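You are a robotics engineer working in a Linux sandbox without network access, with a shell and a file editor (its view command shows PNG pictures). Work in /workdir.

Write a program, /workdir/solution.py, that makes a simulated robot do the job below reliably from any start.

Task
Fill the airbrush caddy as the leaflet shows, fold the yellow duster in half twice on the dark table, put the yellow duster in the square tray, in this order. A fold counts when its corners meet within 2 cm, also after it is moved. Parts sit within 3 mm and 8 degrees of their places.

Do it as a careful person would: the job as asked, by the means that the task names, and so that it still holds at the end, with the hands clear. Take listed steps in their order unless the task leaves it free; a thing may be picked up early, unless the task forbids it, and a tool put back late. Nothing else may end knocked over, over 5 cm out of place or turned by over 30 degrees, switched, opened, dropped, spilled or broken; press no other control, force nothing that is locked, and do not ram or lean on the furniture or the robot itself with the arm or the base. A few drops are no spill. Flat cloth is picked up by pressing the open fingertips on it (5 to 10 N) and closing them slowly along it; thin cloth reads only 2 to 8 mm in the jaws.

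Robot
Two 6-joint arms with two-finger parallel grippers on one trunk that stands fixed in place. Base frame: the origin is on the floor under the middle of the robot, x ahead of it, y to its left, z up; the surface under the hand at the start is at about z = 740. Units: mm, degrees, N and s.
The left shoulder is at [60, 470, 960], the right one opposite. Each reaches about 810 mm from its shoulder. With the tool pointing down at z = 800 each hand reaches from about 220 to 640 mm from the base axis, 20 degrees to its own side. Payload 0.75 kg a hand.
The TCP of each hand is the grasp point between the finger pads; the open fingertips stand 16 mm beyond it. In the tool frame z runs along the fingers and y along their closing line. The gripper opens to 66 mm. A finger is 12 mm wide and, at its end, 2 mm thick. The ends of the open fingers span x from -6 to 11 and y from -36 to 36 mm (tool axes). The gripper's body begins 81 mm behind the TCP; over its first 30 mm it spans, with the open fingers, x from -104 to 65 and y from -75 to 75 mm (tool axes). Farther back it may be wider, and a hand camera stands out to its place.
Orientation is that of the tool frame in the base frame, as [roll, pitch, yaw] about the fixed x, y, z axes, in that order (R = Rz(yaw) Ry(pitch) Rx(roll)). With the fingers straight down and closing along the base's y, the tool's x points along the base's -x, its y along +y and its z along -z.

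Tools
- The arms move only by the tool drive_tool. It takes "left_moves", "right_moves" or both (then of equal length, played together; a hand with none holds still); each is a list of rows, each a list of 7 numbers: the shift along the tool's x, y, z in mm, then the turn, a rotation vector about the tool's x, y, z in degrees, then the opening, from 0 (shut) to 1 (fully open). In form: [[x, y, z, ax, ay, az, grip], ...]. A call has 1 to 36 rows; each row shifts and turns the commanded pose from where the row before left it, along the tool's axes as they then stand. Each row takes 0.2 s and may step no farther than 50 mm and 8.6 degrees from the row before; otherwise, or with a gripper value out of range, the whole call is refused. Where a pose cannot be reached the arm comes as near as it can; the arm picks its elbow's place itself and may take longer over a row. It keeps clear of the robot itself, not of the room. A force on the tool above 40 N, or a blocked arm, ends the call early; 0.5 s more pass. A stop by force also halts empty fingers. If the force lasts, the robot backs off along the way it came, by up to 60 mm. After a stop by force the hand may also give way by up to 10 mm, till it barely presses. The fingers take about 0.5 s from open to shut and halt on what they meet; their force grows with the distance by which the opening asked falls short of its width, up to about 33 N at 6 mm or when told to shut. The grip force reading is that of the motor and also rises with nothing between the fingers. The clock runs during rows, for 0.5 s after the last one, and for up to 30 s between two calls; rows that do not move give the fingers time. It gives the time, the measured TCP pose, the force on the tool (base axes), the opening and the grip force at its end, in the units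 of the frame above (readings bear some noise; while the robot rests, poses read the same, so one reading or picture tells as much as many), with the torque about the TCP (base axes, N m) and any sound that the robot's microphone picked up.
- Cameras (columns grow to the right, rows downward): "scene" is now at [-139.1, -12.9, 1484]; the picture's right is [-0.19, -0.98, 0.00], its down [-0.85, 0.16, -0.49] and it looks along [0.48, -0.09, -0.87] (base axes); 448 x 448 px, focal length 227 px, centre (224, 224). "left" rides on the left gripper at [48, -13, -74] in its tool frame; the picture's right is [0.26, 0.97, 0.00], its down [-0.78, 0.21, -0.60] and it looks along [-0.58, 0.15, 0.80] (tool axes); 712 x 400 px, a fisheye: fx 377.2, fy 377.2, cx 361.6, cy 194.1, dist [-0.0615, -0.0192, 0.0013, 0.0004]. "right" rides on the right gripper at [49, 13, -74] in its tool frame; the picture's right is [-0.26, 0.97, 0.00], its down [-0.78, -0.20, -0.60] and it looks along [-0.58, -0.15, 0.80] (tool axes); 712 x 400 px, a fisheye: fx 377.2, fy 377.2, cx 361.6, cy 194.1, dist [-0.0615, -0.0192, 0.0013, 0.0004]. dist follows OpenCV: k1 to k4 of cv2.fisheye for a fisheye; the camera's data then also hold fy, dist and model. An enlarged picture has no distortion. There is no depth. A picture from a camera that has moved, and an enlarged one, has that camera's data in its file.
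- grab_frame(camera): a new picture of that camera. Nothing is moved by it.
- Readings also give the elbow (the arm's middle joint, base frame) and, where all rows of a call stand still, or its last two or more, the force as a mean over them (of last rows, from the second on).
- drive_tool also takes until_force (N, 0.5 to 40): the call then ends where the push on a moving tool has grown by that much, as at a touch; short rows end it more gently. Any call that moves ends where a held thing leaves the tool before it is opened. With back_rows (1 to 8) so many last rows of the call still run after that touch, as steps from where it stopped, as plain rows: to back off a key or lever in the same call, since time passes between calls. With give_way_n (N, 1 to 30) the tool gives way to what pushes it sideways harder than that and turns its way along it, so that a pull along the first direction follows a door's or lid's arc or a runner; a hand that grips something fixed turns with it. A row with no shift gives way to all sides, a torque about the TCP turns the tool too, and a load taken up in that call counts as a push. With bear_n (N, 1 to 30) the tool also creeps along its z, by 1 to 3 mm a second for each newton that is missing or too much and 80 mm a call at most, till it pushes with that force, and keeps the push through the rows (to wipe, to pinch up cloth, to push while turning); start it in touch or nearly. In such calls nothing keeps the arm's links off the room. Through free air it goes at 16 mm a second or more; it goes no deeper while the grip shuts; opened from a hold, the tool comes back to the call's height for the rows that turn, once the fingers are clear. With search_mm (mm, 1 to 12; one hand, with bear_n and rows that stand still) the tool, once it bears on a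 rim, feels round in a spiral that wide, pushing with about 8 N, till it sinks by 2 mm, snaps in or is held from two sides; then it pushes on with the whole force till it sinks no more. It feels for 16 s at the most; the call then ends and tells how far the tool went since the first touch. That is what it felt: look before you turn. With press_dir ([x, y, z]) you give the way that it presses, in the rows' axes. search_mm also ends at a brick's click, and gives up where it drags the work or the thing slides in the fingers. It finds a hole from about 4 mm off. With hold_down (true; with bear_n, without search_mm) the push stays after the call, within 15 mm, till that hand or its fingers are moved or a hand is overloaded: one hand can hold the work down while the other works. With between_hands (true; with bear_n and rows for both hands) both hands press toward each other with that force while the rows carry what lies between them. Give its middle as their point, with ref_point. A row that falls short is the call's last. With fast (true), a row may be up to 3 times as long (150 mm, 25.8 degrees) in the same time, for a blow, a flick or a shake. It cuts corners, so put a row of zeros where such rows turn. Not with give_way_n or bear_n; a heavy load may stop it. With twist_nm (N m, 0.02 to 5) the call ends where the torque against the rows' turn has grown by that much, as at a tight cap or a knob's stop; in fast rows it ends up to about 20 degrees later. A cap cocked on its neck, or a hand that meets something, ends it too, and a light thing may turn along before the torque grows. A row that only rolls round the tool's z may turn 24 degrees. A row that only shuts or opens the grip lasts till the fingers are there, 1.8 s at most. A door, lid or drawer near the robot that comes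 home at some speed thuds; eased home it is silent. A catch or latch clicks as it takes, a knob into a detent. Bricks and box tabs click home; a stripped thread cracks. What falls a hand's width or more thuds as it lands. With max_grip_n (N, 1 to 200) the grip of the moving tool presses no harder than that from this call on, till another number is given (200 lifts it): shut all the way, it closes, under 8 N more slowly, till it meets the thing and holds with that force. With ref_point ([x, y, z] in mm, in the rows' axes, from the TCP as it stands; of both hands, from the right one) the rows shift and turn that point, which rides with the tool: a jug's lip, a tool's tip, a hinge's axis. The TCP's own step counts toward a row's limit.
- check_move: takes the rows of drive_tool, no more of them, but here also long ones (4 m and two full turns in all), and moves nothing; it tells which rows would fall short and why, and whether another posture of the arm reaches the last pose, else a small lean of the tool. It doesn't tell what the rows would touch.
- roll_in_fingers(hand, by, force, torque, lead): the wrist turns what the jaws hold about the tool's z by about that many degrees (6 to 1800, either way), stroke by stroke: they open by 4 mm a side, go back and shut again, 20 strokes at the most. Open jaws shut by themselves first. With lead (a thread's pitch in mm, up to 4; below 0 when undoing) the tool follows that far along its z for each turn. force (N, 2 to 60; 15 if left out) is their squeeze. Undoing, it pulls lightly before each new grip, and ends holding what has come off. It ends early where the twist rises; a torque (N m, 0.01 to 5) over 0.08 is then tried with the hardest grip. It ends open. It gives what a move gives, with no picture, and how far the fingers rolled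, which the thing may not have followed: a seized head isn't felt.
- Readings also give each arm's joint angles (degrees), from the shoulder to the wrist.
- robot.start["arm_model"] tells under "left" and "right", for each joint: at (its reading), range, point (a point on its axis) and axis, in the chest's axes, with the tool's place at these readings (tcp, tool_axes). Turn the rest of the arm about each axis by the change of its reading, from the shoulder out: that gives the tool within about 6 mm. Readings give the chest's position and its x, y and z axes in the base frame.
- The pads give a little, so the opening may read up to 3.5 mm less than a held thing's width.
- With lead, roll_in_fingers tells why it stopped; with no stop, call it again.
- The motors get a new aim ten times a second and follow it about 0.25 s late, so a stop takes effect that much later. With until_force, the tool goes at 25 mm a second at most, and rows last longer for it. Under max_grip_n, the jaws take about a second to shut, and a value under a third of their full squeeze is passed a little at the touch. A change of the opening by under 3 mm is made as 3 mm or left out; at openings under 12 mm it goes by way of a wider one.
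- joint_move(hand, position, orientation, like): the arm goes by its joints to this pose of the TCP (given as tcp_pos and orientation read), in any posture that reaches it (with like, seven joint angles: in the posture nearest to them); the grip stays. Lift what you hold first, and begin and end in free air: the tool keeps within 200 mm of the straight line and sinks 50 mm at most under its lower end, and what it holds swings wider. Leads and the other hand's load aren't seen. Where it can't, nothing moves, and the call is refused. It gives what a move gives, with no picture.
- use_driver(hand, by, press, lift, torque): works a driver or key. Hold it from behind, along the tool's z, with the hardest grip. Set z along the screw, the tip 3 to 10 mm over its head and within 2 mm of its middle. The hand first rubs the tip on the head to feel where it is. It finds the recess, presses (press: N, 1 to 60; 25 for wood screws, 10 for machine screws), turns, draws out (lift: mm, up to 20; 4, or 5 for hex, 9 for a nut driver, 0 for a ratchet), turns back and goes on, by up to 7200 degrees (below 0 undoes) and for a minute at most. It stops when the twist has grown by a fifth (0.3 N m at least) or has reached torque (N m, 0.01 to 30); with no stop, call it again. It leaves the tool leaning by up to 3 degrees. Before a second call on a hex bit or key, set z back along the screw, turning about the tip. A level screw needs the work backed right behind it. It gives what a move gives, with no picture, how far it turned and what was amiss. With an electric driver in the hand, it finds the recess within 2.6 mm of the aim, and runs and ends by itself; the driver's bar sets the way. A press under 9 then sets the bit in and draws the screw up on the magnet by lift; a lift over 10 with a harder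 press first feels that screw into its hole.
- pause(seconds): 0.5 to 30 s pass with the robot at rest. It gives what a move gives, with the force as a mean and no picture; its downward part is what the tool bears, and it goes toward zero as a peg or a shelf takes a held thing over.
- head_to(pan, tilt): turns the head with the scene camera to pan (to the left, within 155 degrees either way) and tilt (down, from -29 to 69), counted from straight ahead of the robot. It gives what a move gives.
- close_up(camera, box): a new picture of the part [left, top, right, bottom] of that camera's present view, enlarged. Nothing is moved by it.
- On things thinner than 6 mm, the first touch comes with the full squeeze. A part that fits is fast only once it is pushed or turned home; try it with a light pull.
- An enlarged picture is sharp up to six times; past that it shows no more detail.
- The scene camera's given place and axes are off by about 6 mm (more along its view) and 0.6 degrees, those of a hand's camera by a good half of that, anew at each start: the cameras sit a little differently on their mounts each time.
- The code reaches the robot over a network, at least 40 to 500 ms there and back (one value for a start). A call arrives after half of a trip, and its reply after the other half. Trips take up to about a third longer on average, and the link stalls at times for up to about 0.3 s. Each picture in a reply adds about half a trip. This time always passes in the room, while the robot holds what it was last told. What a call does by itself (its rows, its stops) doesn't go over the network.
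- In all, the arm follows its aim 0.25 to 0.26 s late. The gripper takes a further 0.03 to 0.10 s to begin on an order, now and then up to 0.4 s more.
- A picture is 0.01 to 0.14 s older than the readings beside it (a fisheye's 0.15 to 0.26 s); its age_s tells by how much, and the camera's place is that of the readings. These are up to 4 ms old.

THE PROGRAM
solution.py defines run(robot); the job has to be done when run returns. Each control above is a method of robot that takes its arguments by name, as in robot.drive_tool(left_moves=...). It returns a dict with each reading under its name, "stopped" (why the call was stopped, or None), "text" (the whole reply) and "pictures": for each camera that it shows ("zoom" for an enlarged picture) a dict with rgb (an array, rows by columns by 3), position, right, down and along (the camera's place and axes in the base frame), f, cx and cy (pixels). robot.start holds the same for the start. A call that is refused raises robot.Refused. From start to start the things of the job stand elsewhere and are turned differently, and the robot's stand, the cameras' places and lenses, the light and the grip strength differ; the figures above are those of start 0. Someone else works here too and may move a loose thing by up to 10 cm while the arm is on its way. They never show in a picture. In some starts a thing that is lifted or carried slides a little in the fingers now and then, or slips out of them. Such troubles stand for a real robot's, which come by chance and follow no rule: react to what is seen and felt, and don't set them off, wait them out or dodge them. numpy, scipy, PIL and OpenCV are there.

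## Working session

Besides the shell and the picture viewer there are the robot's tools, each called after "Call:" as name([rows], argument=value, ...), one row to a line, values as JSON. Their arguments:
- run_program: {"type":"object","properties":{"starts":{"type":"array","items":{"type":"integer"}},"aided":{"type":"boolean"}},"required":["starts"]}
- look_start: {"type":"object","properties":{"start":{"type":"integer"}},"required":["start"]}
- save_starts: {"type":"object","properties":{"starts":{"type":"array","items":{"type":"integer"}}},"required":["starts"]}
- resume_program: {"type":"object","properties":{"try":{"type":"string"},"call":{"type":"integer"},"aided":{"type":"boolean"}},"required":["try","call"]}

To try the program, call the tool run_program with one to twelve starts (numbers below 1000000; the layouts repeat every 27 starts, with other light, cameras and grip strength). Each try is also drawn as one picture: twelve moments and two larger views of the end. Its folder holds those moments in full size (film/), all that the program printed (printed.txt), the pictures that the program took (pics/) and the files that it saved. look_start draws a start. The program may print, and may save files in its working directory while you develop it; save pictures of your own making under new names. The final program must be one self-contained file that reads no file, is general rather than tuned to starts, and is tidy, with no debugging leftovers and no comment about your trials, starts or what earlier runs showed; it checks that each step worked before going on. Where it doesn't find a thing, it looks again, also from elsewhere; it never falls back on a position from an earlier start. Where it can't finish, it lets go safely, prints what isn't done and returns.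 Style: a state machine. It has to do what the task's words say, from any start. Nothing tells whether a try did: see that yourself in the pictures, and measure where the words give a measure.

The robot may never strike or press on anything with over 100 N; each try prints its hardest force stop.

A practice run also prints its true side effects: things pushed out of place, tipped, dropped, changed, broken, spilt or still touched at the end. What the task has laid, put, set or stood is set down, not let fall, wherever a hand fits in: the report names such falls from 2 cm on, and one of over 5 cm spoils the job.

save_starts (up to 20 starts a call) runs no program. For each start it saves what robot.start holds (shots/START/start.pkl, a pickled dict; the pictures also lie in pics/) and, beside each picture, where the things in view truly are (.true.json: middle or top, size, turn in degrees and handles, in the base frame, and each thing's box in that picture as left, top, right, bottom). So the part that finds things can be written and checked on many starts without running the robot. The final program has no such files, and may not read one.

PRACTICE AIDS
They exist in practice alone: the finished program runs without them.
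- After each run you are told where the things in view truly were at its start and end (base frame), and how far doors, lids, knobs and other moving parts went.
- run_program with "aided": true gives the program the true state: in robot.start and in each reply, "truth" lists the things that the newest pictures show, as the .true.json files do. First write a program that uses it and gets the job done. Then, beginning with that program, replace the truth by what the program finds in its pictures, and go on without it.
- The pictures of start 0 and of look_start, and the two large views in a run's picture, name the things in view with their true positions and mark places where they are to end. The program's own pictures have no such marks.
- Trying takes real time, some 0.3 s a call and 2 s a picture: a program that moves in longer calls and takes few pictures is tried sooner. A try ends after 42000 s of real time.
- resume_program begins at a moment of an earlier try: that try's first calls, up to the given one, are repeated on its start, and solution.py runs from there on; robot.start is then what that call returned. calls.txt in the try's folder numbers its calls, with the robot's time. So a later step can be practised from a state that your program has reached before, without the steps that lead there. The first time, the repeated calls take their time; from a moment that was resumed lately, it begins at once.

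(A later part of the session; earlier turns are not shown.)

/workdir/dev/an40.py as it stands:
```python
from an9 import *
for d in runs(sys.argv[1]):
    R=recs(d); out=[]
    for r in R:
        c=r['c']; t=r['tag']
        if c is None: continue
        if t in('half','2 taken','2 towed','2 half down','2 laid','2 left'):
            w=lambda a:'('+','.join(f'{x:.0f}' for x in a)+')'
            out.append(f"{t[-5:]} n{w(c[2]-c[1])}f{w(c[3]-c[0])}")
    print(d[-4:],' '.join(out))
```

```bash
cd /workdir; cat src/80_job.py
```

```text
# ----------------------------------------------------------------- the job

class Job:
    """The state machine. Each state is a method that gives the next state."""
    PARTS = ['airbrush', *KIT]
    WORK_AREA = [np.array([500, y, BOARD_Z]) for y in (130, -250, 480)]

    def __init__(self, robot):
        self.link = Link(robot)
        self.head, self.arms = Head(self.link), [Arm(self.link, name) for name in ('left', 'right')]
        self.world = self.planner = self.view = None
        self.placed, self.stowed, self.failures, self.undone = [], False, Counter(), []

    def run(self, state):
        while state is not None:
            save_job(self, state.__name__)  # dev
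            try:
                state = state()
            except Trouble as trouble:
                note('TROUBLE', state.__name__, trouble)  # dev
                state = self.after(trouble, state)
        self.undone += [f'the {name} is not in the caddy' for name in self.PARTS if name not in self.placed]
        self.undone += ['the duster is not in the tray, folded twice'] * (not self.stowed)
        if self.undone:
            print('Not done:', '; '.join(dict.fromkeys(self.undone)))

    @property
    def waiting(self):
        """The parts that still have to go in, in the leaflet's order."""
        return [name for name in self.PARTS if name not in self.placed and self.failures[name] < 7]

    def after(self, trouble, state):
        """Count a failure and choose the state that recovers from it."""
        if state == self.fill and self.waiting:
            self.failures[self.waiting[0]] += 1
            return self.free_hands
        self.failures[state.__name__] += 1
        if self.failures[state.__name__] < 5:
            return self.free_hands if self.waiting else self.free_duster
        self.undone.append(str(trouble))
        return None if state == self.finish else self.finish

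    def alone(self, arm):
        """Get one arm ready to work, with the other out of its way."""
        for other in self.arms:
            if other is not arm:
                park(self.world, other)
        if not arm.calibrated:
            calibrate(self.world, arm)
            if arm.side < 0 and self.world.duster is not None:
                calibrate_over_duster(self.world, arm)
        return arm

    def look_over(self, target):
        """A view of the scene camera with both hands out of it."""
        for arm in self.arms:
            park(self.world, arm)
        view = self.head.survey(target)
        balance(view, self.head.tones)
        return view

    def locate_caddy(self):
        for target in self.WORK_AREA:
            view = self.look_over(target)
            try:
                if self.world is not None and self.head.confirms(view, self.world):
                    return view
                caddy = self.head.level(view, find_caddy(view))
            except Trouble:
                continue
            if self.world is None:
                self.world = World(caddy)
                self.planner = Planner(self.world, self.arms)
            self.world.set_caddy(caddy)
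            reference = board_tones(view, self.world)
            self.head.tones = view.balance = self.head.tones if reference is None else reference
            self.world.set_caddy(caddy, leaflet_edge(view, caddy))
            for name in self.placed:
                self.world.parts[name] = self.world.parts[name].at(self.world.place(name))
            return view
        raise Trouble('the caddy is not found')

    def survey(self):
        """Find the caddy, the duster and every part that is not yet in its place."""
        view = self.locate_caddy()
        world = self.world
        try:
            world.duster = Cloth(view)
        except Trouble:
            world.duster = None
        loose = [name for name in self.PARTS if name not in self.placed]
        world.parts = {name: world.parts[name] for name in self.placed}
        for name in loose:
            part = Thing(name, shape_of(name), world.place(name))
            if self.failures[name] and merit_of(view, part, world.others() + [world.caddy]) > 0.85:
                world.parts[name] = part
        world.parts.update(Finder(view, world).find([name for name in loose if name not in world.parts]))
        return self.seek if self.missing() else self.fill

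    def missing(self):
        """The parts that are not found, or only faintly after a faint match has proved wrong."""
        parts, misled = self.world.parts, [name for name, _ in self.world.disproved]
        return [name for name in self.waiting if name not in parts or (name in misled and parts[name].merit < 0.85)]

    def seek(self):
        """Look for missing parts to both sides, then from above with a hand camera."""
        world, missing = self.world, self.missing()
        spots = carry(world.caddy.T, [(x, y, 0) for y in (0, -190, 190, -380) for x in (-190, -20)])
        for index, target in enumerate(self.WORK_AREA[1:] + list(spots)):
            if index < 2:
                view = self.look_over(target)
            else:
                arm = self.alone(self.arms[int(target[1] < -100)])
                hover(world, arm, target, 300)
                view = arm.look(frame_at(target, 130))
            for name, part in Finder(view, world).find(missing).items():
                if name not in world.parts or part.merit > world.parts[name].merit:
                    world.parts[name] = part
            missing = [name for name in missing if name not in world.parts or world.parts[name].merit < 0.8]
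            if not missing:
                break
        return self.fill

    def fill(self):
        """Take the next part one move nearer to its place."""
        if not self.waiting:
            return self.review
        name, world = self.waiting[0], self.world
        if name not in world.parts:
            raise Trouble(f'the {name} is not found')
        if not world.parts[name].plain or self.failures[name] >= 2:
            examine(world, self.alone(self.arms[int(world.parts[name].middle[1] < -120)]), name)
        move = self.planner.next_move(world.parts[name], self.failures[name])
        note('PLAN', name, move.arm.name, move.final, move.cost, move.width, move.pick[:3, 2], move.goal[:3, 3], move.arm.calibration.joints(move.pick), move.arm.calibration.joints(move.place))  # dev
        self.alone(move.arm)
        Handler(world, move).run()
        self.failures[name] += 0.5
        return self.recheck

    def tick_off(self, name):
        self.world.parts[name] = Thing(name, shape_of(name), self.world.place(name))
        self.placed.append(name)

    def recheck(self):
        """Tick the next part off if it was last seen in its place, or near it and a closer look shows it there."""
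        for name in self.waiting[:1]:
            part = self.world.parts.get(name)
            note('RESULT', name, part and np.array(self.world.error(part)), part and part.plain)  # dev
            if part is not None and self.world.error(part)[0] < 6:
                if (part.plain and self.world.fits(part)) or is_seated(self.world, self.alone(self.arms[0]), name):
                    self.tick_off(name)
        return self.fill

    def free_hands(self):
        """Put down what a hand still holds and draw it back."""
        for arm in self.arms:
            if arm.held is not None and arm.opening > 5:
                name = arm.held.name
                arm.move(clear_above(self.world, arm, arm.T, load_cloud(arm), least=5), pace=0.3, free=False)
                Handler(self.world, self.planner.rid(arm, self.failures[name] < 2.5 and not self.failures['free_hands'])).put()
            arm.held = None
            if not arm.parked and self.world is not None:
                withdraw(self.world, arm)
        self.failures['free_hands'] = 0
        if self.world is not None:
            self.recheck()
        return self.survey

    def review(self):
        """See that every part is still in its place, and give those that were left out a second round."""
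        view, world = self.locate_caddy(), self.world
        self.failures['review'] += 1
        if self.failures['review'] > 2:
            return self.see_duster
        for name in list(self.placed):
            merit = merit_of(view, world.parts[name], world.others(name) + [world.caddy])
            note('review', name, merit, np.array(world.parts[name].why))  # dev
            if merit < 0.72 and not is_seated(world, self.alone(self.arms[0]), name):
                self.placed.remove(name)
        for name in set(self.PARTS) - set(self.placed):
            self.failures[name] = min(self.failures[name], 3)
        return self.survey if self.waiting else self.see_duster

    def locate_duster(self):
        """Find the duster, and the tray unless the duster covers it."""
        world = self.world
        for shift in ((-130, -414, 0), (-130, -250, 0), (-100, -600, 0)):
            view = self.look_over(at_height(world.caddy.T[:3, 3] + shift, 0))
            with suppress(Trouble):
                world.duster = Cloth(view)
                if world.tray is None or norm(world.duster.middle - world.tray.middle) > 90:
                    world.tray = find_tray(view)
                seen(self, view)  # dev
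                if world.duster.whole:
                    return world.duster
        raise Trouble('the duster and the tray are not seen')

    def see_duster(self):
        """Tell by the duster's outline how far the work on it has got."""
        duster = self.locate_duster()
        in_tray = norm(duster.middle - self.world.tray.middle) < 45
        self.stowed = in_tray and duster.folds == 2
        self.failures[duster.folds] += 1
        note('notch', duster.notch(0), duster.notch(1))  # dev
        if in_tray or duster.folds is None or self.failures[duster.folds] > 5:
            return self.finish
        if duster.folds == 2 and duster.notch(0) > 20:
            self.undone.append('the corners of the duster do not meet')
        return (self.fold_once, self.fold_again, self.stow)[duster.folds]

    def fold_once(self):
        for arm in self.arms[::-1]:
            if not arm.knows_duster:
                calibrate_over_duster(self.world, self.alone(arm))
        fold_once(self.world, self.head, *self.arms)
        return self.see_duster

    def fold_again(self):
        fold_again(self.world, self.head, self.arms[1])
        return self.see_duster

    def stow(self):
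        stow(self.world, self.arms[1])
        return self.see_duster

    def free_duster(self):
        """Lower the duster where a hand still holds it, let go and draw back."""
        for arm in self.arms:
            if not arm.parked:
                if 0.4 < arm.opening < 15 and tips(arm)[2] > TABLE_Z + 30:
                    arm.move(shifted(arm.T, Z * (TABLE_Z + 26 - tips(arm)[2])), pace=0.3, free=False)
        for arm in self.arms:
            if not arm.parked:
                arm.set_opening(44)
                withdraw(self.world, arm)
        return self.see_duster

    def finish(self):
        for arm in self.arms:
            if arm.held is None:
                park(self.world, arm)
        return None


def run(robot):
    job = Job(robot)
    job.run(job.survey)
```

```bash
cd /workdir; cat src/40_arm.py; cat dev/drv/c11.py dev/drv/v.py
```

```text
# -------------------------------------------------------------------- arms

class Trouble(Exception):
    """A step did not work as planned."""


class Link:
    """The robot's controls and its newest readings."""

    def __init__(self, robot):
        self.robot, self.readings = robot, robot.start

    def call(self, control, **arguments):
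        try:
            reply = getattr(self.robot, control)(**arguments)
        except self.robot.Refused as refusal:
            raise Trouble(f'{control} was refused: {refusal}') from refusal
        if 'left_tcp_pos' in reply:
            self.readings = reply
        return reply


def hinge(axis, degrees):
    """Rotations about one base axis, for any array of angles."""
    cross = np.cross(np.eye(3), axis)
    radians = np.asarray(degrees)[..., None, None] * RAD
    return np.eye(3) + np.sin(radians) * cross + (1 - np.cos(radians)) * cross @ cross


class Chain:
    """An arm's kinematics as its motors read them. Works on stacks of poses and of joint angles."""
    UPPER_ARM, FOREARM, HAND = np.array([59.55, 0, 300]), 300.0, 199.74

    def __init__(self, side):
        self.side, self.shoulder = side, np.array([60, 470 * side, 960.0])

    def forward(self, q):
        q = np.moveaxis(q, -1, 0)
        upper = hinge(Z, -self.side * q[0]) @ hinge(Y, q[1])
        fore = upper @ hinge(Y, q[2])
        tool = fore @ hinge(Z, -self.side * q[3]) @ hinge(Y, q[4]) @ hinge(Z, -self.side * q[5])
        T = np.tile(np.eye(4), q.shape[1:] + (1, 1))
        T[..., :3, :3] = tool
        T[..., :3, 3] = self.shoulder + upper @ self.UPPER_ARM + fore[..., 2] * self.FOREARM + tool[..., 2] * self.HAND
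        return T

    def joints(self, T):
        """Joint angles with the elbow up; the elbow is straight where the pose is out of reach."""
        x, y, z = np.moveaxis(T[..., :3, 3] - T[..., :3, 2] * self.HAND - self.shoulder, -1, 0)
        upper, crook = norm(self.UPPER_ARM), np.arctan2(self.UPPER_ARM[0], self.UPPER_ARM[2])
        cosine = (x * x + y * y + z * z - upper ** 2 - self.FOREARM ** 2) / (2 * upper * self.FOREARM)
        bend = np.arccos(np.clip(cosine, -1, 1))
        lift = np.arctan2(np.hypot(x, y), z) - np.arctan2(self.FOREARM * np.sin(bend), upper + self.FOREARM * np.cos(bend))
        swivel = np.arctan2(y, x)
        wrist = hinge(Y, -(lift + bend) / RAD) @ hinge(Z, -swivel / RAD) @ T[..., :3, :3]
        return np.stack([-self.side * swivel, lift - crook, bend + crook,
                         -self.side * np.arctan2(wrist[..., 1, 2], wrist[..., 0, 2]),
                         np.arccos(np.clip(wrist[..., 2, 2], -1, 1)),
                         -self.side * np.arctan2(wrist[..., 2, 1], -wrist[..., 2, 0])], -1) / RAD


class Calibration:
    """A Kalman filter for how the true hand and its camera lie off the readings."""
    OFFSET, SAG, BASE, MOUNT, LOCAL = slice(0, 6), slice(6, 12), slice(12, 18), slice(18, 24), slice(24, 30)
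    LOCAL_DOUBT = spread(1.5, 0.3)

    def __init__(self, chain, mount):
        self.chain, self.mount, self.state = chain, mount, np.zeros(30)
        self.doubt = block_diag(np.eye(6) * 2.0 ** 2, np.eye(6) * 0.6 ** 2, spread([7, 7, 3], [0.25, 0.25, 0.7]),
                                spread([2.2, 2.2, 5.5], 0.35, mount[:3, :3]), self.LOCAL_DOUBT)

    def bend(self, q, state):
        """What the true joint angles have over the read ones: offsets, and sag under the arm's weight."""
        _, upper, elbow, roll, pitch, _ = np.moveaxis(q * RAD, -1, 0)
        fore = upper + elbow
        loads = [0 * fore, 0.6 * (np.sin(upper + 0.2) + np.sin(fore)), np.sin(fore),
                 np.sin(fore) * np.sin(roll) * np.sin(pitch),
                 np.cos(fore) * np.sin(pitch) + np.sin(fore) * np.cos(roll) * np.cos(pitch), 0 * fore]
        return state[self.OFFSET] + state[self.SAG] * np.stack(loads, -1)

    def base(self, state):
        shoulder = pose(position=self.chain.shoulder)
        return twisted(shoulder, state[self.BASE]) @ inverse(shoulder)

    def tool(self, q, state=None):
        state = self.state if state is None else state
        return twisted(self.base(state) @ self.chain.forward(q + self.bend(q, state)), state[self.LOCAL])

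    def joints(self, T):
        true = self.chain.joints(inverse(self.base(self.state)) @ twisted(T, -self.state[self.LOCAL]))
        return true - self.bend(true - self.bend(true, self.state), self.state)

    def camera(self, q, state=None):
        state = self.state if state is None else state
        return self.tool(q, state) @ twisted(self.mount, state[self.MOUNT])

    def sensitivity(self, apparent):
        """How the state changes `apparent(state)`, a pose."""
        now = apparent(self.state)
        return np.array([twist_between(now, apparent(self.state + 0.01 * e)) / 0.01 for e in np.eye(30)]).T

    def learn(self, H, doubt, twist, information):
        """Take in that a thing, expected with covariance `doubt`, was seen off by `twist`."""
        weight = np.linalg.inv(doubt)
        gain = self.doubt @ H.T @ weight
        self.state = self.state - gain @ twist
        self.doubt = self.doubt - gain @ (doubt - np.linalg.inv(weight + information)) @ gain.T

    def wander(self, travel):
        """The error that the joint model leaves changes as the arm moves."""
        keep = np.ones(30)
        keep[self.LOCAL] = np.exp(-travel / 400 - 0.002)
        self.state, self.doubt = self.state * keep, self.doubt * np.outer(keep, keep)
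        self.doubt[self.LOCAL, self.LOCAL] += self.LOCAL_DOUBT * (1 - keep[-1] ** 2)


def eased(count):
    t = np.arange(1, count + 1) / count
    return t * t * (3 - 2 * t)


def row_count(A, B, pace):
    """How many rows an eased move takes at a share of the top speed."""
    twist = twist_between(A, B)
    return int(np.ceil(1 + 1.5 * max(norm(twist[:3]) / 45, norm(twist[3:]) / 8) / pace))


def straight(A, B, pace=0.6, count=None):
    twist = twist_between(A, B)
    return np.array([twisted(A, twist * t) for t in eased(count or row_count(A, B, pace))])


class Arm:
    """One arm. Poses are true tool poses in the world; routes are lists of read joint angles."""
    LOWEST = np.array([-150, -90, 19, -160, 8, -172])
    HIGHEST = np.array([150, 68.5, 165, 160, 122, 172])
    STIFFNESS = 1.4     # N m per degree
    WIDEST, LEAST_STEP = 66.0, 0.025

    def __init__(self, link, name):
        self.link, self.name, self.side = link, name, 1 if name == 'left' else -1
        self.chain = Chain(self.side)
        self.lens = link.robot.start['pictures'][name]
        self.calibration = Calibration(self.chain, inverse(self.read_pose()) @ camera_pose(self.lens))
        self.calibrated, self.knows_duster, self.last_look = False, False, self.q
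        # Friction: what each joint reads over its command after moving down (row 0) or up (row 1).
        self.lag = np.array([[0.3, 1.8, 1.1, 0.25, 0.15, 0.35], [-0.3, 0.2, 0.1, -0.25, -0.15, -0.35]])
        self.aim, self.aim_known = self.chain.forward(self.q - self.lag.mean(0)), False
        self.grip, self.held, self.parked = 1.0, None, False
        self.tones = np.float32([5.25, -0.04, 0])

    def read(self, key):
        return self.link.readings[f'{self.name}_{key}']

    def read_pose(self):
        return pose(Rotation.from_euler('xyz', self.read('orientation'), degrees=True).as_matrix(), self.read('tcp_pos'))

    @property
    def q(self):
        coarse = np.delete(np.array(self.read('joint angles'), float), 2)
        fine = self.chain.joints(self.read_pose())
        return fine if abs(fine - coarse).max() < 2 else coarse

    @property
    def T(self):
        return self.calibration.tool(self.q)

    def uncertainty(self, T):
        """The standard deviation of the tool's place at a pose, in mm."""
        q = self.calibration.joints(T)
        H = self.calibration.sensitivity(lambda state: self.calibration.tool(q, state))[:3]
        return np.sqrt(np.linalg.eigvalsh(H @ self.calibration.doubt @ H.T)[-1])

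    @property
    def opening(self):
        return self.read('opening')

    def margin(self, q):
        """Degrees to the nearest limit of each joint."""
        return np.minimum(q - self.LOWEST, self.HIGHEST - q)

    def route(self, poses):
        q = self.calibration.joints(poses)
        if self.margin(q).min() < -1.4 or abs(np.diff(np.vstack([self.q, q]), axis=0)).max() > 60:
            raise Trouble('a pose is out of reach')
        return q

    def aims(self, route, relax):
        """Commanded poses that lead the joints along a route in spite of their friction.
        With `relax`, joints that have no way to go are commanded so that they stay well stuck."""
        lag, before, out = self.q - self.chain.joints(self.aim), self.q, []
        if relax:
            lag[2:] = self.lag.mean(0)[2:]
        for q in route:
            moving = abs(q - before) > self.LEAST_STEP
            lag = np.where(moving, self.lag[(q > before) * 1, np.arange(6)], lag)
            before = np.where(moving, q, before)
            out.append(self.chain.forward(before - lag))
        return out

    def learn_lag(self, before, route):
        """Update the friction estimate from where a free move ended."""
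        lag = self.q - self.chain.joints(self.aim)
        steps = np.diff(np.vstack([before, route]), axis=0)
        for joint, asked in enumerate(steps.T):
            tail = np.cumsum(asked[::-1])
            if abs(tail).max() > self.LEAST_STEP:
                up = int(tail[np.argmax(abs(tail) > self.LEAST_STEP)] > 0)
                change = lag[joint] - self.lag[up, joint]
                self.lag[up, joint] += 0.6 * change
                self.lag[1 - up, joint] += 0.3 * change * (len(route) > 8)
        middle, half = self.lag.mean(0), np.maximum((self.lag[0] - self.lag[1]) / 2, 0.02)
        self.lag = middle + np.outer((1, -1), half)

    def follow(self, route, opening=None, free=True, **options):
        return drive({self: route}, opening, free, **options)

    def move(self, T, opening=None, pace=0.6, free=True, **options):
        """Go straight to a pose."""
        return self.follow(self.route(straight(self.T, T, pace)), opening, free, **options)

    def miss(self, T, point):
        """How far a point of the tool is from where the pose T would put it."""
        return carry(T, point) - carry(self.T, point)

    def settle(self, T, point=(0, 0, 10), within=0.6, tries=3):
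        """Correct the pose until a point of the tool is in its place."""
        if norm(twist_between(self.T, T)[3:]) > 1.5:
            self.move(T, pace=0.3)
        settle({self: carry(T, point)}, point, within, tries)

    def levers(self, q, point):
        """How a point of the tool moves for a degree of each joint."""
        places = [carry(self.calibration.tool(q + step), point) for step in np.vstack([np.zeros(6), np.eye(6) / 10])]
        return 10 * (places[1:] - places[0]).T

    def nudge(self, point, goal):
        """A short route that takes a point of the tool to a goal; the wrist, which sticks, is left alone."""
        J = self.levers(self.q, point)[:, :3]
        step = np.r_[np.linalg.solve(J.T @ J + 0.3 * np.eye(3), J.T @ (goal - carry(self.T, point))), 0, 0, 0]
        return self.q + step * np.array([[0.5], [1]])

    def shoulder_step(self, point, goal):
        """The step of the two shoulder joints, which alone move smoothly, that takes a point of the tool to the height
        and bearing of a goal; and by how much it then falls short of the goal."""
        step, outward = np.zeros(6), unit((goal - self.chain.shoulder) * (1, 1, 0))
        for _ in range(2):
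            *turns, short = np.linalg.solve(np.c_[self.levers(self.q + step, point)[:, :2], outward],
                                            goal - carry(self.calibration.tool(self.q + step), point))
            step[:2] += turns
        return step, short

    def line_up(self, point, goal, height):
        """Hold a point of the tool at a height over a goal, so that the shoulder's lift alone lowers it onto that."""
        for _ in range(7):
            (step, short), J = self.shoulder_step(point, goal), self.levers(self.q, point)
            note('  line', short, step[0] * norm(J[:, 0]), carry(self.T, point)[2] - goal[2], self.q - self.chain.joints(self.aim))  # dev
            if abs(short) < 0.55 and abs(step[0]) * norm(J[:, 0]) < 0.4:
                return
            fixes = np.array([np.linalg.solve(J[:, [0, 1, joint]], goal - carry(self.T, point) - J @ step) for joint in (2, 3, 4)])
            joint = 2 + np.argmin(abs(fixes[:, 2]) * (3, 1.3, 1))
            away = np.zeros(6)
            if abs(short) >= 0.55:
                step[[0, 1, joint]] += np.clip(fixes[joint - 2], -3, 3)
                # A joint that sticks ends where it should only at the end of a brisk move.
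                away[joint] = 1.3 * np.sign(J[2, joint])
            step[1] += height / J[2, 1]
            step[1] *= abs(step[1] * J[2, 1]) > 2
            self.follow(self.q + step + np.outer((1, 1, 0) if away.any() else (0,), away), relax=True)

    def jump(self, q):
        """Go by joint_move, which also tells the commanded pose anew."""
        aim = self.chain.forward(q - self.lag.mean(0))
        reply = self.link.call('joint_move', hand=self.name, position=aim[:3, 3].tolist(),
                               orientation=Rotation.from_matrix(aim[:3, :3]).as_euler('xyz', degrees=True).tolist(),
                               like=np.insert(q, 2, 0).tolist())
        self.aim, self.aim_known = aim, not reply['stopped']

    def pushing(self, poses, force):
        """A route that asks the soft joints so far beyond poses that the tool pushes with a force on what it touches."""
        route = self.route(np.array(poses))
        return route + force @ self.levers(route[-1], np.zeros(3)) / RAD / 1000 / self.STIFFNESS

    def check_hold(self, width):
        if self.opening < width - 6:
            name, self.held = self.held.name, None
            raise Trouble(f'the {name} has slipped from the fingers')

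    def set_opening(self, opening, **options):
        self.follow([self.q], opening, False, **options)

    def look(self, points):
        """An enlarged picture of the hand camera that holds the points."""
        self.calibration.wander(abs(self.q - self.last_look) @ (8, 8, 6, 4, 4, 2))
        self.last_look = self.q
        T, lens = self.calibration.camera(self.q), self.lens
        local = carry(inverse(T), points)
        off_axis = np.minimum(np.arctan2(norm(local[:, :2]), local[:, 2]), 1.0)
        radius = off_axis * (1 + np.polyval([*lens['dist'][::-1], 0], off_axis ** 2))
        uv = unit(local[:, :2]) * radius[:, None] * lens['f'] + (lens['cx'], lens['cy'])
        size = np.array(lens['rgb'].shape[1::-1])
        half = np.minimum(np.clip(np.ptp(uv, axis=0).max() / 2 + 6, 65, 260), size / 2)
        centre = np.clip((uv.min(0) + uv.max(0)) / 2, half, size - half)
        box = np.r_[centre - half, centre + half].astype(int).tolist()
        picture = self.link.call('close_up', camera=self.name, box=box)['pictures']['zoom']
        view = View(picture['rgb'], picture['f'], (picture['cx'], picture['cy']), T,
                    Thing('fingers', Fingers(self.opening), self.T))
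        balance(view, self.tones)
        return view

    def observe(self, view, thing, others=(), least=0.5):
        """Find a thing near its expected pose, and learn about the arm from it. Gives the thing as seen, or None."""
        calibration, q = self.calibration, self.q
        seen_from_camera = inverse(view.T) @ thing.T
        H = calibration.sensitivity(lambda state: calibration.camera(q, state) @ seen_from_camera)
        doubt = H @ calibration.doubt @ H.T + thing.doubt
        found = search(thing, view, doubt, others, 0.7 * (thing.name in KIT))
        if found.found < least or found.count < 20:
            return None
        if surprise(thing.T, found.T, doubt) < 45:
            calibration.learn(H, doubt, twist_between(thing.T, found.T), found.information / 4)
        correction = calibration.camera(q) @ inverse(view.T)
        view.T, view.hand = calibration.camera(q), view.hand.at(self.T)
        seen = thing.at(correction @ found.T)
        seen.doubt = np.linalg.inv(np.linalg.inv(thing.doubt) + found.information / 20) + spread(0.7, 0.7)
        return seen

    def find_fingertips(self):
        """Learn where the hand camera sits from the fingertips in its picture."""
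        calibration, tips = self.calibration, Thing('fingertips', Fingertips(self.opening), np.eye(4))
        view = self.look(carry(self.T, [(x, y, 16) for x in (-25, 20) for y in (-55, 55)]))
        view.T, view.hand = twisted(calibration.mount, calibration.state[calibration.MOUNT]), None
        H = calibration.sensitivity(lambda state: twisted(calibration.mount, state[calibration.MOUNT]) @ inverse(view.T))
        doubt = H @ calibration.doubt @ H.T + spread(0.15, 0.2)
        found = search(tips, view, doubt)
        if found.found > 0.6:
            calibration.learn(H, doubt, twist_between(tips.T, found.T), found.information / 4)
        return found.found > 0.6


def drive(routes, opening=None, free=True, expect_stop=False, relax=False, **options):
    """Play routes of equal length for one or both arms. `opening` is one width or one for each row."""
    arms = list(routes)
    link, before = arms[0].link, [arm.q for arm in arms]
    aims = [arm.aims(routes[arm], relax) for arm in arms]
    rows = [[] for _ in arms]
    for index, goals in enumerate(zip(*aims)):
        twists = [twist_between(arm.aim, goal) for arm, goal in zip(arms, goals)]
        pieces = int(max(max(norm(twist[:3]) / 49, norm(twist[3:]) / 8.5) for twist in twists)) + 1
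        for arm, twist, moves in zip(arms, twists, rows):
            if opening is not None:
                arm.grip = float(np.clip(np.broadcast_to(opening, len(aims[0]))[index] / arm.WIDEST, 0, 1))
            for _ in range(pieces):
                moves.append([*(twist[:3] @ arm.aim[:3, :3] / pieces), *(twist[3:] @ arm.aim[:3, :3] / pieces), arm.grip])
                arm.aim = twisted(arm.aim, twist / pieces)
    for arm, moves in zip(arms, rows):
        moves.append([0, 0, 0, 0, 0, 0, arm.grip])
        arm.parked = False
    calls = np.array_split(np.array(rows), (len(rows[0]) + 35) // 36, axis=1)
    for call in calls:
        try:
            reply = link.call('drive_tool', **options, **{f'{arm.name}_moves': moves.tolist() for arm, moves in zip(arms, call)})
            short = max(map(float, re.findall(r'short by ([\d.]+) mm', reply['text'])), default=0)
            stopped = reply['stopped'] or (short > 4 and 'a pose was not reached')
        except Trouble as refusal:
            stopped = str(refusal)
        if stopped:
            for arm in arms:
                arm.aim, arm.aim_known = arm.chain.forward(arm.q - arm.lag.mean(0)), False
            if expect_stop:
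                return stopped
            raise Trouble(f'the move was stopped: {stopped}')
    if free:
        for arm, q in zip(arms, before):
            arm.learn_lag(q, routes[arm])
    return None


def settle(goals, point, within, tries, weights=(1, 1, 0.5)):
    """Correct one or both arms until a point of each tool is at its goal."""
    for _ in range(tries):
        routes = {arm: arm.nudge(point, goal) for arm, goal in goals.items()
                  if norm((goal - carry(arm.T, point)) * weights) >= within}
        if routes:
            drive(routes)

def mark(view, tag, points):
    im = view.rgb.copy()
    for k, (u, v) in enumerate(view.project(np.array(points))): cv2.circle(im, (int(np.clip(u, -99, 9999)), int(np.clip(v, -99, 9999))), 5, [(0, 255, 255), (255, 0, 255), (255, 0, 0), (255, 0, 0)][k], 2)
    dump(im, f'{_stage[0]} {tag}')
def probe(tag, arms=(), extra=None, size=85):
    job = _job[0]; tag = f'{_stage[0]} {tag}'
    if not arms: dump(job.head.glance(frame_at(at_height(np.mean([tips(a) for a in job.arms if not a.parked] or [job.world.duster.middle], 0), 60), 170)).rgb, tag)
    for arm in arms: dump(arm.look(frame_at(at_height(tips(arm), 5), size)).rgb, tag)
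    record(job, tag, extra)
def record(job, tag, extra=None):
    tell(_last[0], tag); d = truth_things(_last[0]).get('yellow duster')
    with open('et.pkl', 'ab') as f: pickle.dump(dict(tag=tag, c=d and np.array(d['own_corners']) + getattr(job, 'offset', 0), top=d and d.get('top_z'), tips=np.array([tips(a) for a in job.arms]), T=[a.T for a in job.arms], jaws=[a.opening for a in job.arms], P={}, extra=extra), f)
def seen(job, view):
    d = job.world.duster; tag = {0: 'flat', 1: 'half', 2: 'quarter', None: 'rumpled'}[d.folds]
    if norm(d.middle - job.world.tray.middle) < 80: tag = 'stowed'
    t = truth_things(_last[0]).get('yellow duster')
    if d.folds == 0 and t: job.offset = (d.corners.mean(0) - np.mean(t['own_corners'], 0)) * (1, 1, 0)
    pickle.dump(dict(rgb=view.rgb, f=view.f, centre=view.centre, T=view.T, balance=view.balance), open(f"{tag}_{_state['calls']}.pkl", 'wb'))
    note('cloth', tag, d.corners[:, :2].ravel(), d.size, d.area, d.whole, 'tray', job.world.tray.middle); record(job, tag); wall(tag)
    dump(job.head.glance(frame_at(d.middle, 150)).rgb, tag); _stage[0] = str((d.folds or 0) + 1)
def on_duster(job):
    d = job.world and job.world.duster
    if not d: return []
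    hull = cv2.convexHull(np.float32(d.outline[:, :2]))
    return [n for n, p in job.world.parts.items() if cv2.pointPolygonTest(hull, tuple(map(float, p.middle[:2])), True) > -38]
_t0 = time.time(); _n = [0, 0]
def cloth_only():
    Job.review = lambda self: self.see_duster
    Job.waiting = property(lambda self: [n for n in self.PARTS if n not in self.placed and self.failures[n] < 4 and (n in on_duster(self) or any(a.held and a.held.name == n for a in self.arms))])
def run(robot):
    wall('start'); n = _n[0] = int(os.getcwd().split('start')[-1].split('_')[0]) if 'start' in os.getcwd() else 0
    resumed = robot.start['time_s'] > 5
    if 3000 <= n < 4000: Job.see_duster = lambda self: self.finish
    elif 4000 <= n < 20000: cloth_only()
    variant(n)
    if resumed:
        import glob
        t = robot.start['time_s']; best = None
        for d in sorted(glob.glob(f'/workdir/runs/0*_start{n}')):
            if d == os.getcwd() or not os.path.exists(d + '/notes.txt'): continue
            for m in re.finditer(r'\[(\d+) (\d+)s\] STATE (\w+)', open(d + '/notes.txt').read()):
                if abs(int(m[2]) - t) < 6 and best is None and m[3] != 'see_duster': best = (f'{d}/jobs/{m[1]}.pkl', m[3])
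        note('RESUME', str(best), t); job = _job[0] = load_job(robot, best[0]); _last[0] = robot.start; _stage[0] = str(job.world.duster.folds + 1)
        record(job, ['flat', 'half', 'quarter'][job.world.duster.folds]); quiet(lambda: job.run(getattr(job, best[1])))
    else:
        job = _job[0] = Job(robot); quiet(lambda: job.run(job.survey))
    wall('end')
def variant(n): pass
```

```bash
cd /workdir/dev; cat an20.py; for r in 042 043 044; do python an20.py $r ""; done; python an40.py 044
```

```text
from an9 import *
for pat in sys.argv[1].split(','):
  for d in runs(pat):
    R=recs(d); L=open(d+'/notes.txt').read().split('\n')
    if not R: print(d[-14:],'none'); continue
    P=R[0]['P']; out=[]; a=0
    f=lambda k:P[k[:-1]][int(k[-1])] if k[-1].isdigit() and k[:-1] in P and isinstance(P[k[:-1]],tuple) else P[k]
    for r in R:
        c=r['c']; t=r['tag']
        if c is None: continue
        if t=='half': out.append(f"half n{v((c[2]-c[1])[:2])} f{v((c[3]-c[0])[:2])}")
        if t=='2 before': e=r['extra']['edges'][0]; out.append(f"e{v((e-c[1])[:2])}")
        if t=='3 laid':
            y=r['T'][1][:3,1]; a=np.arctan2(y[1],y[0]); a=(a+np.pi)%np.pi-np.pi
        Rm=np.array([[np.cos(a),np.sin(a)],[-np.sin(a),np.cos(a)]]); g=lambda k:v(Rm@(c[k]-c[0])[:2])
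        if t=='3 laid': out.append(f"tip{v(Rm@(r['tips'][1]-c[0])[:2])} j{r['jaws'][1]}")
        if t in('2 left','quarter','stowed','rumpled'):
            o=f"{t.split()[-1][0].upper()} {g(3)}{g(1)}{g(2)} ALL {np.linalg.norm(c[:,None]-c,axis=-1).max():.0f}"
            if not out or o!=out[-1]: out.append(o)
    print('==',d[-4:],*[f'{k}={f(k)}' for k in sys.argv[2].split(',') if k],*dict.fromkeys([l.split('] ',1)[1][8:60] for l in L if ('TROUBLE' in l and 'fill' not in l) or 'CRASH' in l])); print('   ',' | '.join(out))
== 6481
    half n(9,6) f(-3,11) | e(-1,69) | L (11,5)(11,1)(14,10) ALL 18 | Q (11,4)(12,-4)(19,-4) ALL 20 | tip(104,63) j3.9 | S (3,6)(21,1)(26,2) ALL 26
== 6509 stow a pose is out of reach
    half n(3,13) f(-11,9) | e(-2,67) | e(10,65) | L (28,-2)(8,-5)(5,0) ALL 28 | Q (27,-2)(8,-9)(6,-9) ALL 27 | Q (28,1)(9,-10)(13,-11) ALL 28 | tip(94,60) j2.9 | S (14,5)(9,-10)(15,-8) ALL 17
== 6537
    half n(10,2) f(0,16) | e(2,66) | L (11,3)(14,-2)(13,2) ALL 14 | Q (10,4)(14,-6)(15,-5) ALL 16 | tip(103,74) j3.0 | S (12,5)(18,-3)(19,2) ALL 19
== 6566
    half n(2,14) f(-7,11) | e(0,68) | L (14,2)(9,-4)(10,11) ALL 15 | Q (14,3)(10,-7)(12,4) ALL 14 | tip(105,67) j3.2 | S (15,3)(14,-4)(27,-1) ALL 27
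== 6595
    half n(3,10) f(-9,8) | e(-1,69) | L (13,3)(10,-4)(10,3) ALL 13 | Q (13,4)(10,-3)(13,-3) ALL 14 | tip(83,78) j3.2 | S (-0,12)(8,-3)(8,2) ALL 17
== 6628
    half n(1,8) f(-11,6) | e(-5,67) | e(7,67) | L (24,-8)(11,-6)(6,2) ALL 25 | Q (25,-7)(13,-10)(8,-8) ALL 26 | tip(111,36) j2.9 | S (12,-2)(17,-10)(15,-10) ALL 20
== 6656
    half n(12,3) f(1,16) | e(-0,67) | L (5,11)(11,-3)(23,-2) ALL 23 | Q (5,11)(12,-4)(25,-7) ALL 27 | tip(95,67) j3.4 | S (1,13)(15,-3)(26,-4) ALL 30
== 6684
    half n(10,2) f(-2,14) | e(3,65) | L (11,6)(11,0)(13,8) ALL 16 | Q (11,7)(12,2)(17,2) ALL 17 | tip(93,68) j3.6 | S (12,6)(16,-1)(22,1) ALL 22
== 6713
    half n(5,15) f(-8,17) | e(1,66) | L (15,3)(12,-3)(8,12) ALL 16 | Q (15,4)(13,-5)(9,7) ALL 16 | tip(94,71) j5.1 | S (13,6)(14,-3)(17,7) ALL 19
== 6745
    half n(13,3) f(3,18) | e(5,60) | L (10,6)(14,-1)(14,4) ALL 15 | Q (10,6)(13,2)(15,0) ALL 15 | tip(94,79) j3.9 | S (10,8)(15,1)(15,4) ALL 16
== 6773
    half n(7,9) f(-5,14) | e(3,67) | L (12,4)(17,-2)(17,13) ALL 22 | Q (12,4)(20,-6)(20,6) ALL 21 | tip(104,62) j3.3 | S (6,7)(17,-5)(17,6) ALL 18
== 6802
    half n(8,7) f(-3,15) | e(-1,70) | L (13,4)(11,3)(15,6) ALL 17 | Q (12,4)(11,3)(16,1) ALL 16 | tip(91,61) j3.8 | S (3,10)(11,0)(17,2) ALL 18
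== 1705
    half n(5,9) f(-8,7) | e(-2,61) | L (12,2)(5,7)(7,12) ALL 14 | Q (13,2)(5,4)(7,8) ALL 13 | tip(107,63) j3.6 | S (13,3)(13,3)(13,11) ALL 17
== 1710
    half n(9,5) f(-3,16) | e(1,55) | L (12,3)(4,2)(9,1) ALL 12 | Q (12,4)(2,3)(7,-3) ALL 13 | tip(81,81) j3.4 | S (7,10)(3,1)(7,1) ALL 12
== 1739
    half n(4,5) f(-8,9) | e(-3,56) | L (14,2)(2,8)(7,8) ALL 14 | Q (14,1)(3,10)(4,3) ALL 14 | tip(98,64) j3.0 | S (11,4)(4,8)(11,4) ALL 13
== 1744
    half n(11,2) f(-1,14) | e(1,58) | L (13,3)(4,7)(8,8) ALL 13 | Q (13,2)(3,10)(7,2) ALL 13 | tip(102,60) j3.0 | S (13,2)(3,10)(6,9) ALL 13
== 1773
    half n(6,8) f(-5,14) | e(3,57) | L (13,3)(9,4)(11,8) ALL 14 | Q (13,3)(9,3)(11,2) ALL 13 | tip(103,71) j4.6 | S (15,4)(16,1)(20,4) ALL 20
== 1774 stow a pose is out of reach
    half n(12,5) f(-1,16) | e(4,59) | L (12,2)(7,8)(8,16) ALL 18 | Q (12,2)(8,6)(7,6) ALL 12 | Q (16,0)(12,3)(13,3) ALL 16 | tip(100,59) j3.1 | S (15,3)(14,5)(15,10) ALL 18
== 1802
    half n(10,7) f(-2,16) | e(1,57) | L (13,5)(3,6)(8,7) ALL 14 | Q (12,5)(1,7)(7,0) ALL 13 | tip(98,65) j3.2 | S (13,5)(-0,7)(4,7) ALL 14
== 1806
    half n(9,7) f(-2,15) | e(2,59) | L (12,3)(4,3)(4,6) ALL 12 | Q (13,4)(4,2)(3,1) ALL 14 | tip(100,54) j3.2 | S (9,5)(12,-0)(10,2) ALL 12
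== 1810
    half n(8,4) f(-3,14) | e(-1,61) | L (13,2)(6,4)(8,8) ALL 13 | Q (13,3)(4,5)(8,0) ALL 13 | tip(93,66) j3.0 | S (7,6)(2,6)(5,4) ALL 9
== 1835
    half n(10,0) f(0,13) | e(-0,59) | L (10,2)(7,7)(8,4) ALL 10 | Q (11,2)(10,1)(11,-1) ALL 11 | tip(95,61) j3.4 | S (9,4)(16,1)(17,-0) ALL 17
== 1843
    half n(7,7) f(-8,10) | e(1,59) | L (-11,10)(-260,-3)(-261,12) ALL 261 | half n(-7,15) f(-11,10) | e(-4,59) | L (16,2)(9,6)(4,22) ALL 23 | Q (16,1)(9,4)(5,18) ALL 20 | tip(85,73) j3.8 | S (14,5)(11,4)(5,17) ALL 18
== 1858
    half n(10,4) f(-2,15) | e(6,57) | L (9,7)(7,-1)(11,0) ALL 11 | Q (9,7)(7,-5)(11,-5) ALL 13 | tip(95,61) j2.9 | S (4,6)(17,-4)(24,-4) ALL 25
== 0010
    half n(8,6) f(-5,14) | e(2,62) | L (13,4)(2,5)(6,6) ALL 14 | Q (13,5)(2,4)(6,3) ALL 14 | tip(84,75) j3.4 | S (3,9)(3,3)(7,6) ALL 10
== 0042
    half n(4,2) f(-7,2) | e(-0,59) | L (9,3)(-1,4)(0,8) ALL 11 | Q (9,3)(-2,5)(1,-2) ALL 11 | tip(82,73) j3.4 | S (3,9)(1,1)(3,-3) ALL 12
== 0070
    half n(9,8) f(-3,17) | e(2,60) | L (15,2)(4,-5)(13,-2) ALL 15 | Q (15,2)(5,-10)(9,-6) ALL 16 | tip(97,57) j3.4 | S (15,3)(3,-6)(6,1) ALL 15
== 0111
    half n(11,4) f(-1,15) | e(3,62) | L (12,3)(2,3)(8,3) ALL 12 | Q (13,3)(3,0)(8,1) ALL 13 | tip(98,58) j3.1 | S (13,3)(3,0)(7,4) ALL 13
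== 0115
    half n(7,3) f(-3,7) | e(2,57) | L (12,2)(3,6)(5,13) ALL 15 | Q (11,1)(2,6)(4,2) ALL 11 | tip(96,66) j3.1 | S (7,6)(1,5)(1,6) ALL 9
== 0144
    half n(8,8) f(-3,13) | e(2,58) | L (14,4)(3,5)(8,9) ALL 15 | Q (13,4)(4,1)(8,3) ALL 14 | tip(102,53) j3.0 | S (12,3)(3,-1)(6,5) ALL 12
== 0174 stow a pose is out of reach
    half n(7,9) f(-4,16) | e(3,56) | L (10,14)(4,10)(13,12) ALL 18 | Q (9,14)(4,8)(12,9) ALL 17 | Q (4,16)(1,10)(12,14) ALL 19 | Q (4,16)(2,12)(13,15) ALL 20 | tip(81,67) j4.3 | S (5,19)(13,7)(28,6) ALL 29
== 0202
    half n(7,6) f(-2,16) | e(-0,59) | L (12,3)(1,3)(4,5) ALL 12 | Q (12,4)(0,1)(2,1) ALL 13 | tip(68,85) j3.4 | S (2,12)(4,-2)(4,2) ALL 14
== 0233
    half n(9,3) f(-1,14) | e(1,64) | L (11,3)(-1,11)(1,11) ALL 14 | Q (11,3)(-1,11)(1,5) ALL 14 | tip(64,76) j3.6 | S (6,10)(-5,7)(-1,7) ALL 12
== 0262
    half n(8,6) f(-3,13) | e(-1,59) | L (20,-1)(17,-2)(12,14) ALL 20 | Q (20,-1)(20,-5)(13,-1) ALL 21 | tip(117,55) j3.2 | S (16,1)(28,-4)(21,4) ALL 28
== 0290
    half n(6,4) f(-3,13) | e(-4,61) | L (13,1)(8,-7)(6,-4) ALL 13 | Q (13,1)(9,-10)(7,-8) ALL 14 | tip(102,35) j3.0 | S (7,3)(6,-5)(6,-3) ALL 8
== 0318
    half n(5,10) f(-6,13) | e(-3,59) | L (17,2)(7,-2)(8,10) ALL 17 | Q (16,3)(7,-7)(7,3) ALL 16 | tip(102,72) j3.0 | S (8,7)(19,-8)(19,2) ALL 21
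0010 half n(8,6,2)f(-5,14,2) taken n(7,-2,7)f(-3,14,2) towed n(6,1,10)f(12,6,0)  down n(6,2,8)f(12,6,0)  laid n(6,-1,11)f(13,4,0)  left n(4,1,2)f(13,4,0)
0042 half n(4,2,2)f(-7,2,2) taken n(1,-12,9)f(-6,2,2) towed n(-2,-6,6)f(8,4,-2)  down n(-4,-6,8)f(8,4,-2)  laid n(0,1,2)f(9,3,-1)  left n(1,4,2)f(9,3,0)
0070 half n(9,8,2)f(-3,17,2) taken n(11,-1,7)f(-3,17,2) towed n(10,0,11)f(15,2,0)  down n(10,1,9)f(15,2,0)  laid n(11,-2,6)f(15,2,0)  left n(9,3,3)f(15,2,0)
0111 half n(11,4,2)f(-1,15,2) taken n(10,-3,7)f(-1,16,2) towed n(9,-2,10)f(12,5,-1)  down n(9,-1,9)f(12,5,-1)  laid n(4,0,10)f(13,2,-1)  left n(6,0,2)f(12,3,0)
0115 half n(7,3,2)f(-3,7,2) taken n(8,-5,3)f(-3,7,2) towed n(8,-4,6)f(11,3,-1)  down n(10,-3,4)f(12,3,-1)  laid n(6,-5,9)f(12,2,-1)  left n(2,7,4)f(12,2,0)
0144 half n(8,8,2)f(-3,13,3) taken n(5,2,5)f(-4,14,4) towed n(4,4,5)f(13,4,0)  down n(4,4,6)f(14,4,0)  laid n(5,3,5)f(14,4,0)  left n(5,4,2)f(14,4,0)
0174 half n(7,9,2)f(-4,16,3) taken n(10,-4,14)f(-4,17,4) towed n(6,-4,15)f(8,15,0)  down n(8,-4,15)f(8,15,0)  laid n(9,-4,14)f(10,14,0)  left n(9,2,2)f(10,14,0)
0202 half n(7,6,2)f(-2,16,4) taken n(3,3,6)f(-2,16,4) towed n(2,2,4)f(12,4,0)  down n(1,3,5)f(12,4,0)  laid n(2,3,4)f(12,3,0)  left n(3,2,2)f(12,3,0)
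0233 half n(9,3,2)f(-1,14,2) taken n(7,-2,5)f(0,14,1) towed n(4,-2,8)f(11,5,-1)  down n(6,-2,8)f(11,5,-1)  laid n(7,-4,10)f(12,3,-1)  left n(2,0,2)f(11,3,0)
0262 half n(8,6,2)f(-3,13,4) taken n(5,3,6)f(-2,13,4) towed n(9,0,4)f(19,2,1)  down n(8,2,3)f(19,2,1)  laid n(0,8,13)f(20,-1,1)  left n(-5,16,0)f(20,-1,0)
0290 half n(6,4,2)f(-3,13,2) taken n(4,0,4)f(-3,13,2) towed n(4,0,5)f(12,3,-1)  down n(5,1,5)f(12,3,-1)  laid n(5,0,6)f(13,1,0)  left n(-2,3,1)f(13,1,0)
0318 half n(5,10,2)f(-6,13,2) taken n(8,-1,4)f(-5,13,2) towed n(10,-3,9)f(16,3,0)  down n(9,-1,9)f(16,3,0)  laid n(3,3,14)f(17,2,0)  left n(1,12,1)f(17,2,0)
```

```bash
cd /workdir/dev; cat an41.py; python an41.py 044; cat an42.py; ls ../runs/044_start20010/ov | head -100 | tr '\n' ' '
```

```text
from an9 import *
n=np.linalg.norm
for d in runs(sys.argv[1]):
    R=recs(d); out=[]
    for r in R:
        c=r['c']; t=r['tag']
        if c is None: continue
        if t in('flat','1 before','1 half down','1 laid','half'):
            out.append(f"{t[-6:]} 01={n(c[0]-c[1]):.0f} 23={n(c[2]-c[3]):.0f}"+(f" 12={n(c[1]-c[2]):.0f} 03={n(c[0]-c[3]):.0f}" if t=='flat' else ''))
        if t=='1 laid': out.append(f"tips {n(r['tips'][0]-r['tips'][1]):.0f} z{c[2,2]:.0f},{c[3,2]:.0f}")
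    print(d[-4:],' | '.join(out))
0010 flat 01=260 23=260 12=263 03=263 | before 01=260 23=260 | f down 01=260 23=239 | 1 laid 01=260 23=243 | tips 171 z764,770 | half 01=261 23=248
0042 flat 01=260 23=260 12=263 03=263 | before 01=260 23=260 | f down 01=261 23=227 | 1 laid 01=260 23=231 | tips 172 z764,784 | half 01=260 23=249
0070 flat 01=261 23=261 12=263 03=263 | before 01=261 23=261 | f down 01=260 23=235 | 1 laid 01=260 23=238 | tips 171 z760,779 | half 01=261 23=248
0111 flat 01=260 23=260 12=263 03=263 | before 01=260 23=260 | f down 01=260 23=234 | 1 laid 01=260 23=238 | tips 168 z763,769 | half 01=260 23=248
0115 flat 01=260 23=260 12=263 03=263 | before 01=260 23=260 | f down 01=261 23=234 | 1 laid 01=260 23=241 | tips 173 z765,777 | half 01=260 23=250
0144 flat 01=261 23=261 12=263 03=263 | before 01=261 23=261 | f down 01=261 23=235 | 1 laid 01=260 23=241 | tips 173 z764,769 | half 01=260 23=249
0174 flat 01=260 23=260 12=263 03=263 | before 01=260 23=260 | f down 01=261 23=234 | 1 laid 01=260 23=240 | tips 173 z764,779 | half 01=260 23=249
0202 flat 01=261 23=261 12=263 03=263 | before 01=261 23=261 | f down 01=260 23=239 | 1 laid 01=260 23=245 | tips 173 z765,772 | half 01=260 23=251
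0233 flat 01=260 23=257 12=263 03=262 | before 01=260 23=257 | f down 01=261 23=229 | 1 laid 01=260 23=236 | tips 165 z762,776 | half 01=260 23=250
0262 flat 01=261 23=261 12=263 03=263 | before 01=261 23=261 | f down 01=260 23=234 | 1 laid 01=261 23=248 | tips 173 z770,773 | half 01=261 23=250
0290 flat 01=260 23=260 12=263 03=263 | before 01=260 23=260 | f down 01=260 23=238 | 1 laid 01=260 23=240 | tips 169 z763,770 | half 01=260 23=252
0318 flat 01=261 23=261 12=263 03=263 | before 01=261 23=261 | f down 01=261 23=241 | 1 laid 01=261 23=245 | tips 169 z762,772 | half 01=260 23=249
from an9 import *
from replay import load_calls,truth,states
from scipy.spatial.transform import Rotation as Ro
import os
for d in [d for p in sys.argv[1].split(',') for d in (runs(p) if '_' not in p else ['/workdir/runs/'+p])]:
    run=os.path.basename(d); C=load_calls(run); st=states(run); ks=sorted(st)
    s=[k for k in ks if st[k]=='stow']
    if not s: continue
    a=s[-1]; b=min([k for k in ks if k>a]+[len(C)]); out=[]
    for i in range(a,b):
        r=C[i][2]; t=truth(r).get('yellow duster')
        if not t or C[i][0]!='drive_tool': continue
        c=np.array(t['own_corners'],float); R=Ro.from_euler('xyz',r['right_orientation'],degrees=True).as_matrix(); y=R[:2,1]/np.linalg.norm(R[:2,1]); tip=np.array(r['right_tcp_pos'])+16*R[:,2]
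        if (tip[:2]-c[0,:2])@y<0: y=-y
        M=np.array([y,[-y[1],y[0]]]); g=lambda k:(M@(c[k]-c[0])[:2])
        o=f"{r['right_opening']:.0f}:{g(3)[0]:.0f},{g(1)[0]:.0f},{g(2)[0]:.0f}@{(M@(tip-c[0])[:2])[0]:.0f},{(M@(tip-c[0])[:2])[1]:.0f}"
        if not out or out[-1].split('@')[0]!=o.split('@')[0] or r['right_opening']<20: out.append(o)
    print(d[-4:],' '.join(out[1:]))
009_001.jpg 009_001.pkl 011_002.jpg 012_003.jpg 014_004.jpg 017_005.jpg 019_006.jpg 019_006.pkl 019_007.jpg 019_008.jpg 019_009.jpg 019_010.jpg 019_011.jpg 019_012.jpg 019_013.jpg 019_014.jpg 021_015.jpg 021_015.pkl 021_016.jpg 021_017.jpg 021_018.jpg 021_019.jpg 021_020.jpg 021_021.jpg 021_022.jpg 021_023.jpg 021_024.jpg 021_025.jpg 023_026.jpg 025_027.jpg 029_028.jpg 029_029.jpg 031_030.jpg 031_031.jpg 039_032.jpg 041_033.jpg 044_034.jpg 050_035.jpg 050_036.jpg 052_037.jpg 052_038.jpg 064_039.jpg 066_040.jpg 069_041.jpg 082_042.jpg 082_043.jpg 082_043.pkl 084_044.jpg 086_045.jpg 093_046.jpg 093_047.jpg 095_048.jpg 095_049.jpg 101_050.jpg 103_051.jpg 103_052.jpg 103_053.jpg 103_054.jpg 103_055.jpg 103_056.jpg 103_057.jpg 103_058.jpg 103_059.jpg 103_060.jpg 103_061.jpg 103_062.jpg 103_063.jpg 103_064.jpg 103_065.jpg 103_066.jpg 103_067.jpg 103_068.jpg 105_069.jpg 107_070.jpg 111_071.jpg 111_072.jpg 113_073.jpg 113_074.jpg 119_075.jpg 121_076.jpg 123_077.jpg 130_078.jpg 130_079.jpg 132_080.jpg 132_081.jpg 138_082.jpg 140_083.jpg 145_084.jpg 150_085.jpg 150_086.jpg 152_087.jpg 152_088.jpg 165_089.jpg 168_090.jpg 173_091.jpg 178_092.jpg 178_093.jpg 180_094.jpg 180_095.jpg 186_096.jpg 
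```

```bash
cd /workdir/dev; cat ov.py; ls ../runs/044_start20010/ov | grep -v '_[0-9]*\.\(jpg\|pkl\)' | tr '\n' ' '; python ov.py 480 044_start20010:half,laid 044_start20111:half,laid
```

```text
import sys,glob,cv2,numpy as np
# usage: ov.py size run:pattern ...
size=int(sys.argv[1]); ims=[]
for a in sys.argv[2:]:
    r,pats=a.split(':')
    for p in pats.split(','):
        for f in sorted(glob.glob(f'/workdir/runs/{r}/ov/*{p}*.jpg')): ims.append(cv2.resize(cv2.imread(f),(size,size),interpolation=cv2.INTER_AREA))
cols=min(len(ims),2000//size); ims+=[ims[0]*0]*(-len(ims)%cols)
cv2.imwrite('/workdir/dev/a.png',np.vstack([np.hstack(ims[i:i+cols]) for i in range(0,len(ims),cols)]))
321_138_c_flat.jpg 345_149_c_1_edge.jpg 346_150_c_1_edge.jpg 357_151_c_1_corner.jpg 357_152_c_1_corner.jpg 359_153_c_1_corner.jpg 360_154_c_1_corner.jpg 368_155_c_1_laid.jpg 369_156_c_1_laid.jpg 382_158_c_half.jpg 384_159_c_2_edge.jpg 392_160_c_2_under.jpg 397_161_c_2_corner.jpg 397_162_c_2_corner.jpg 399_163_c_2_corner.jpg 405_164_c_2_laid.jpg 423_166_c_quarter.jpg 425_167_c_3_edge.jpg 448_168_c_stowed.jpg 
```

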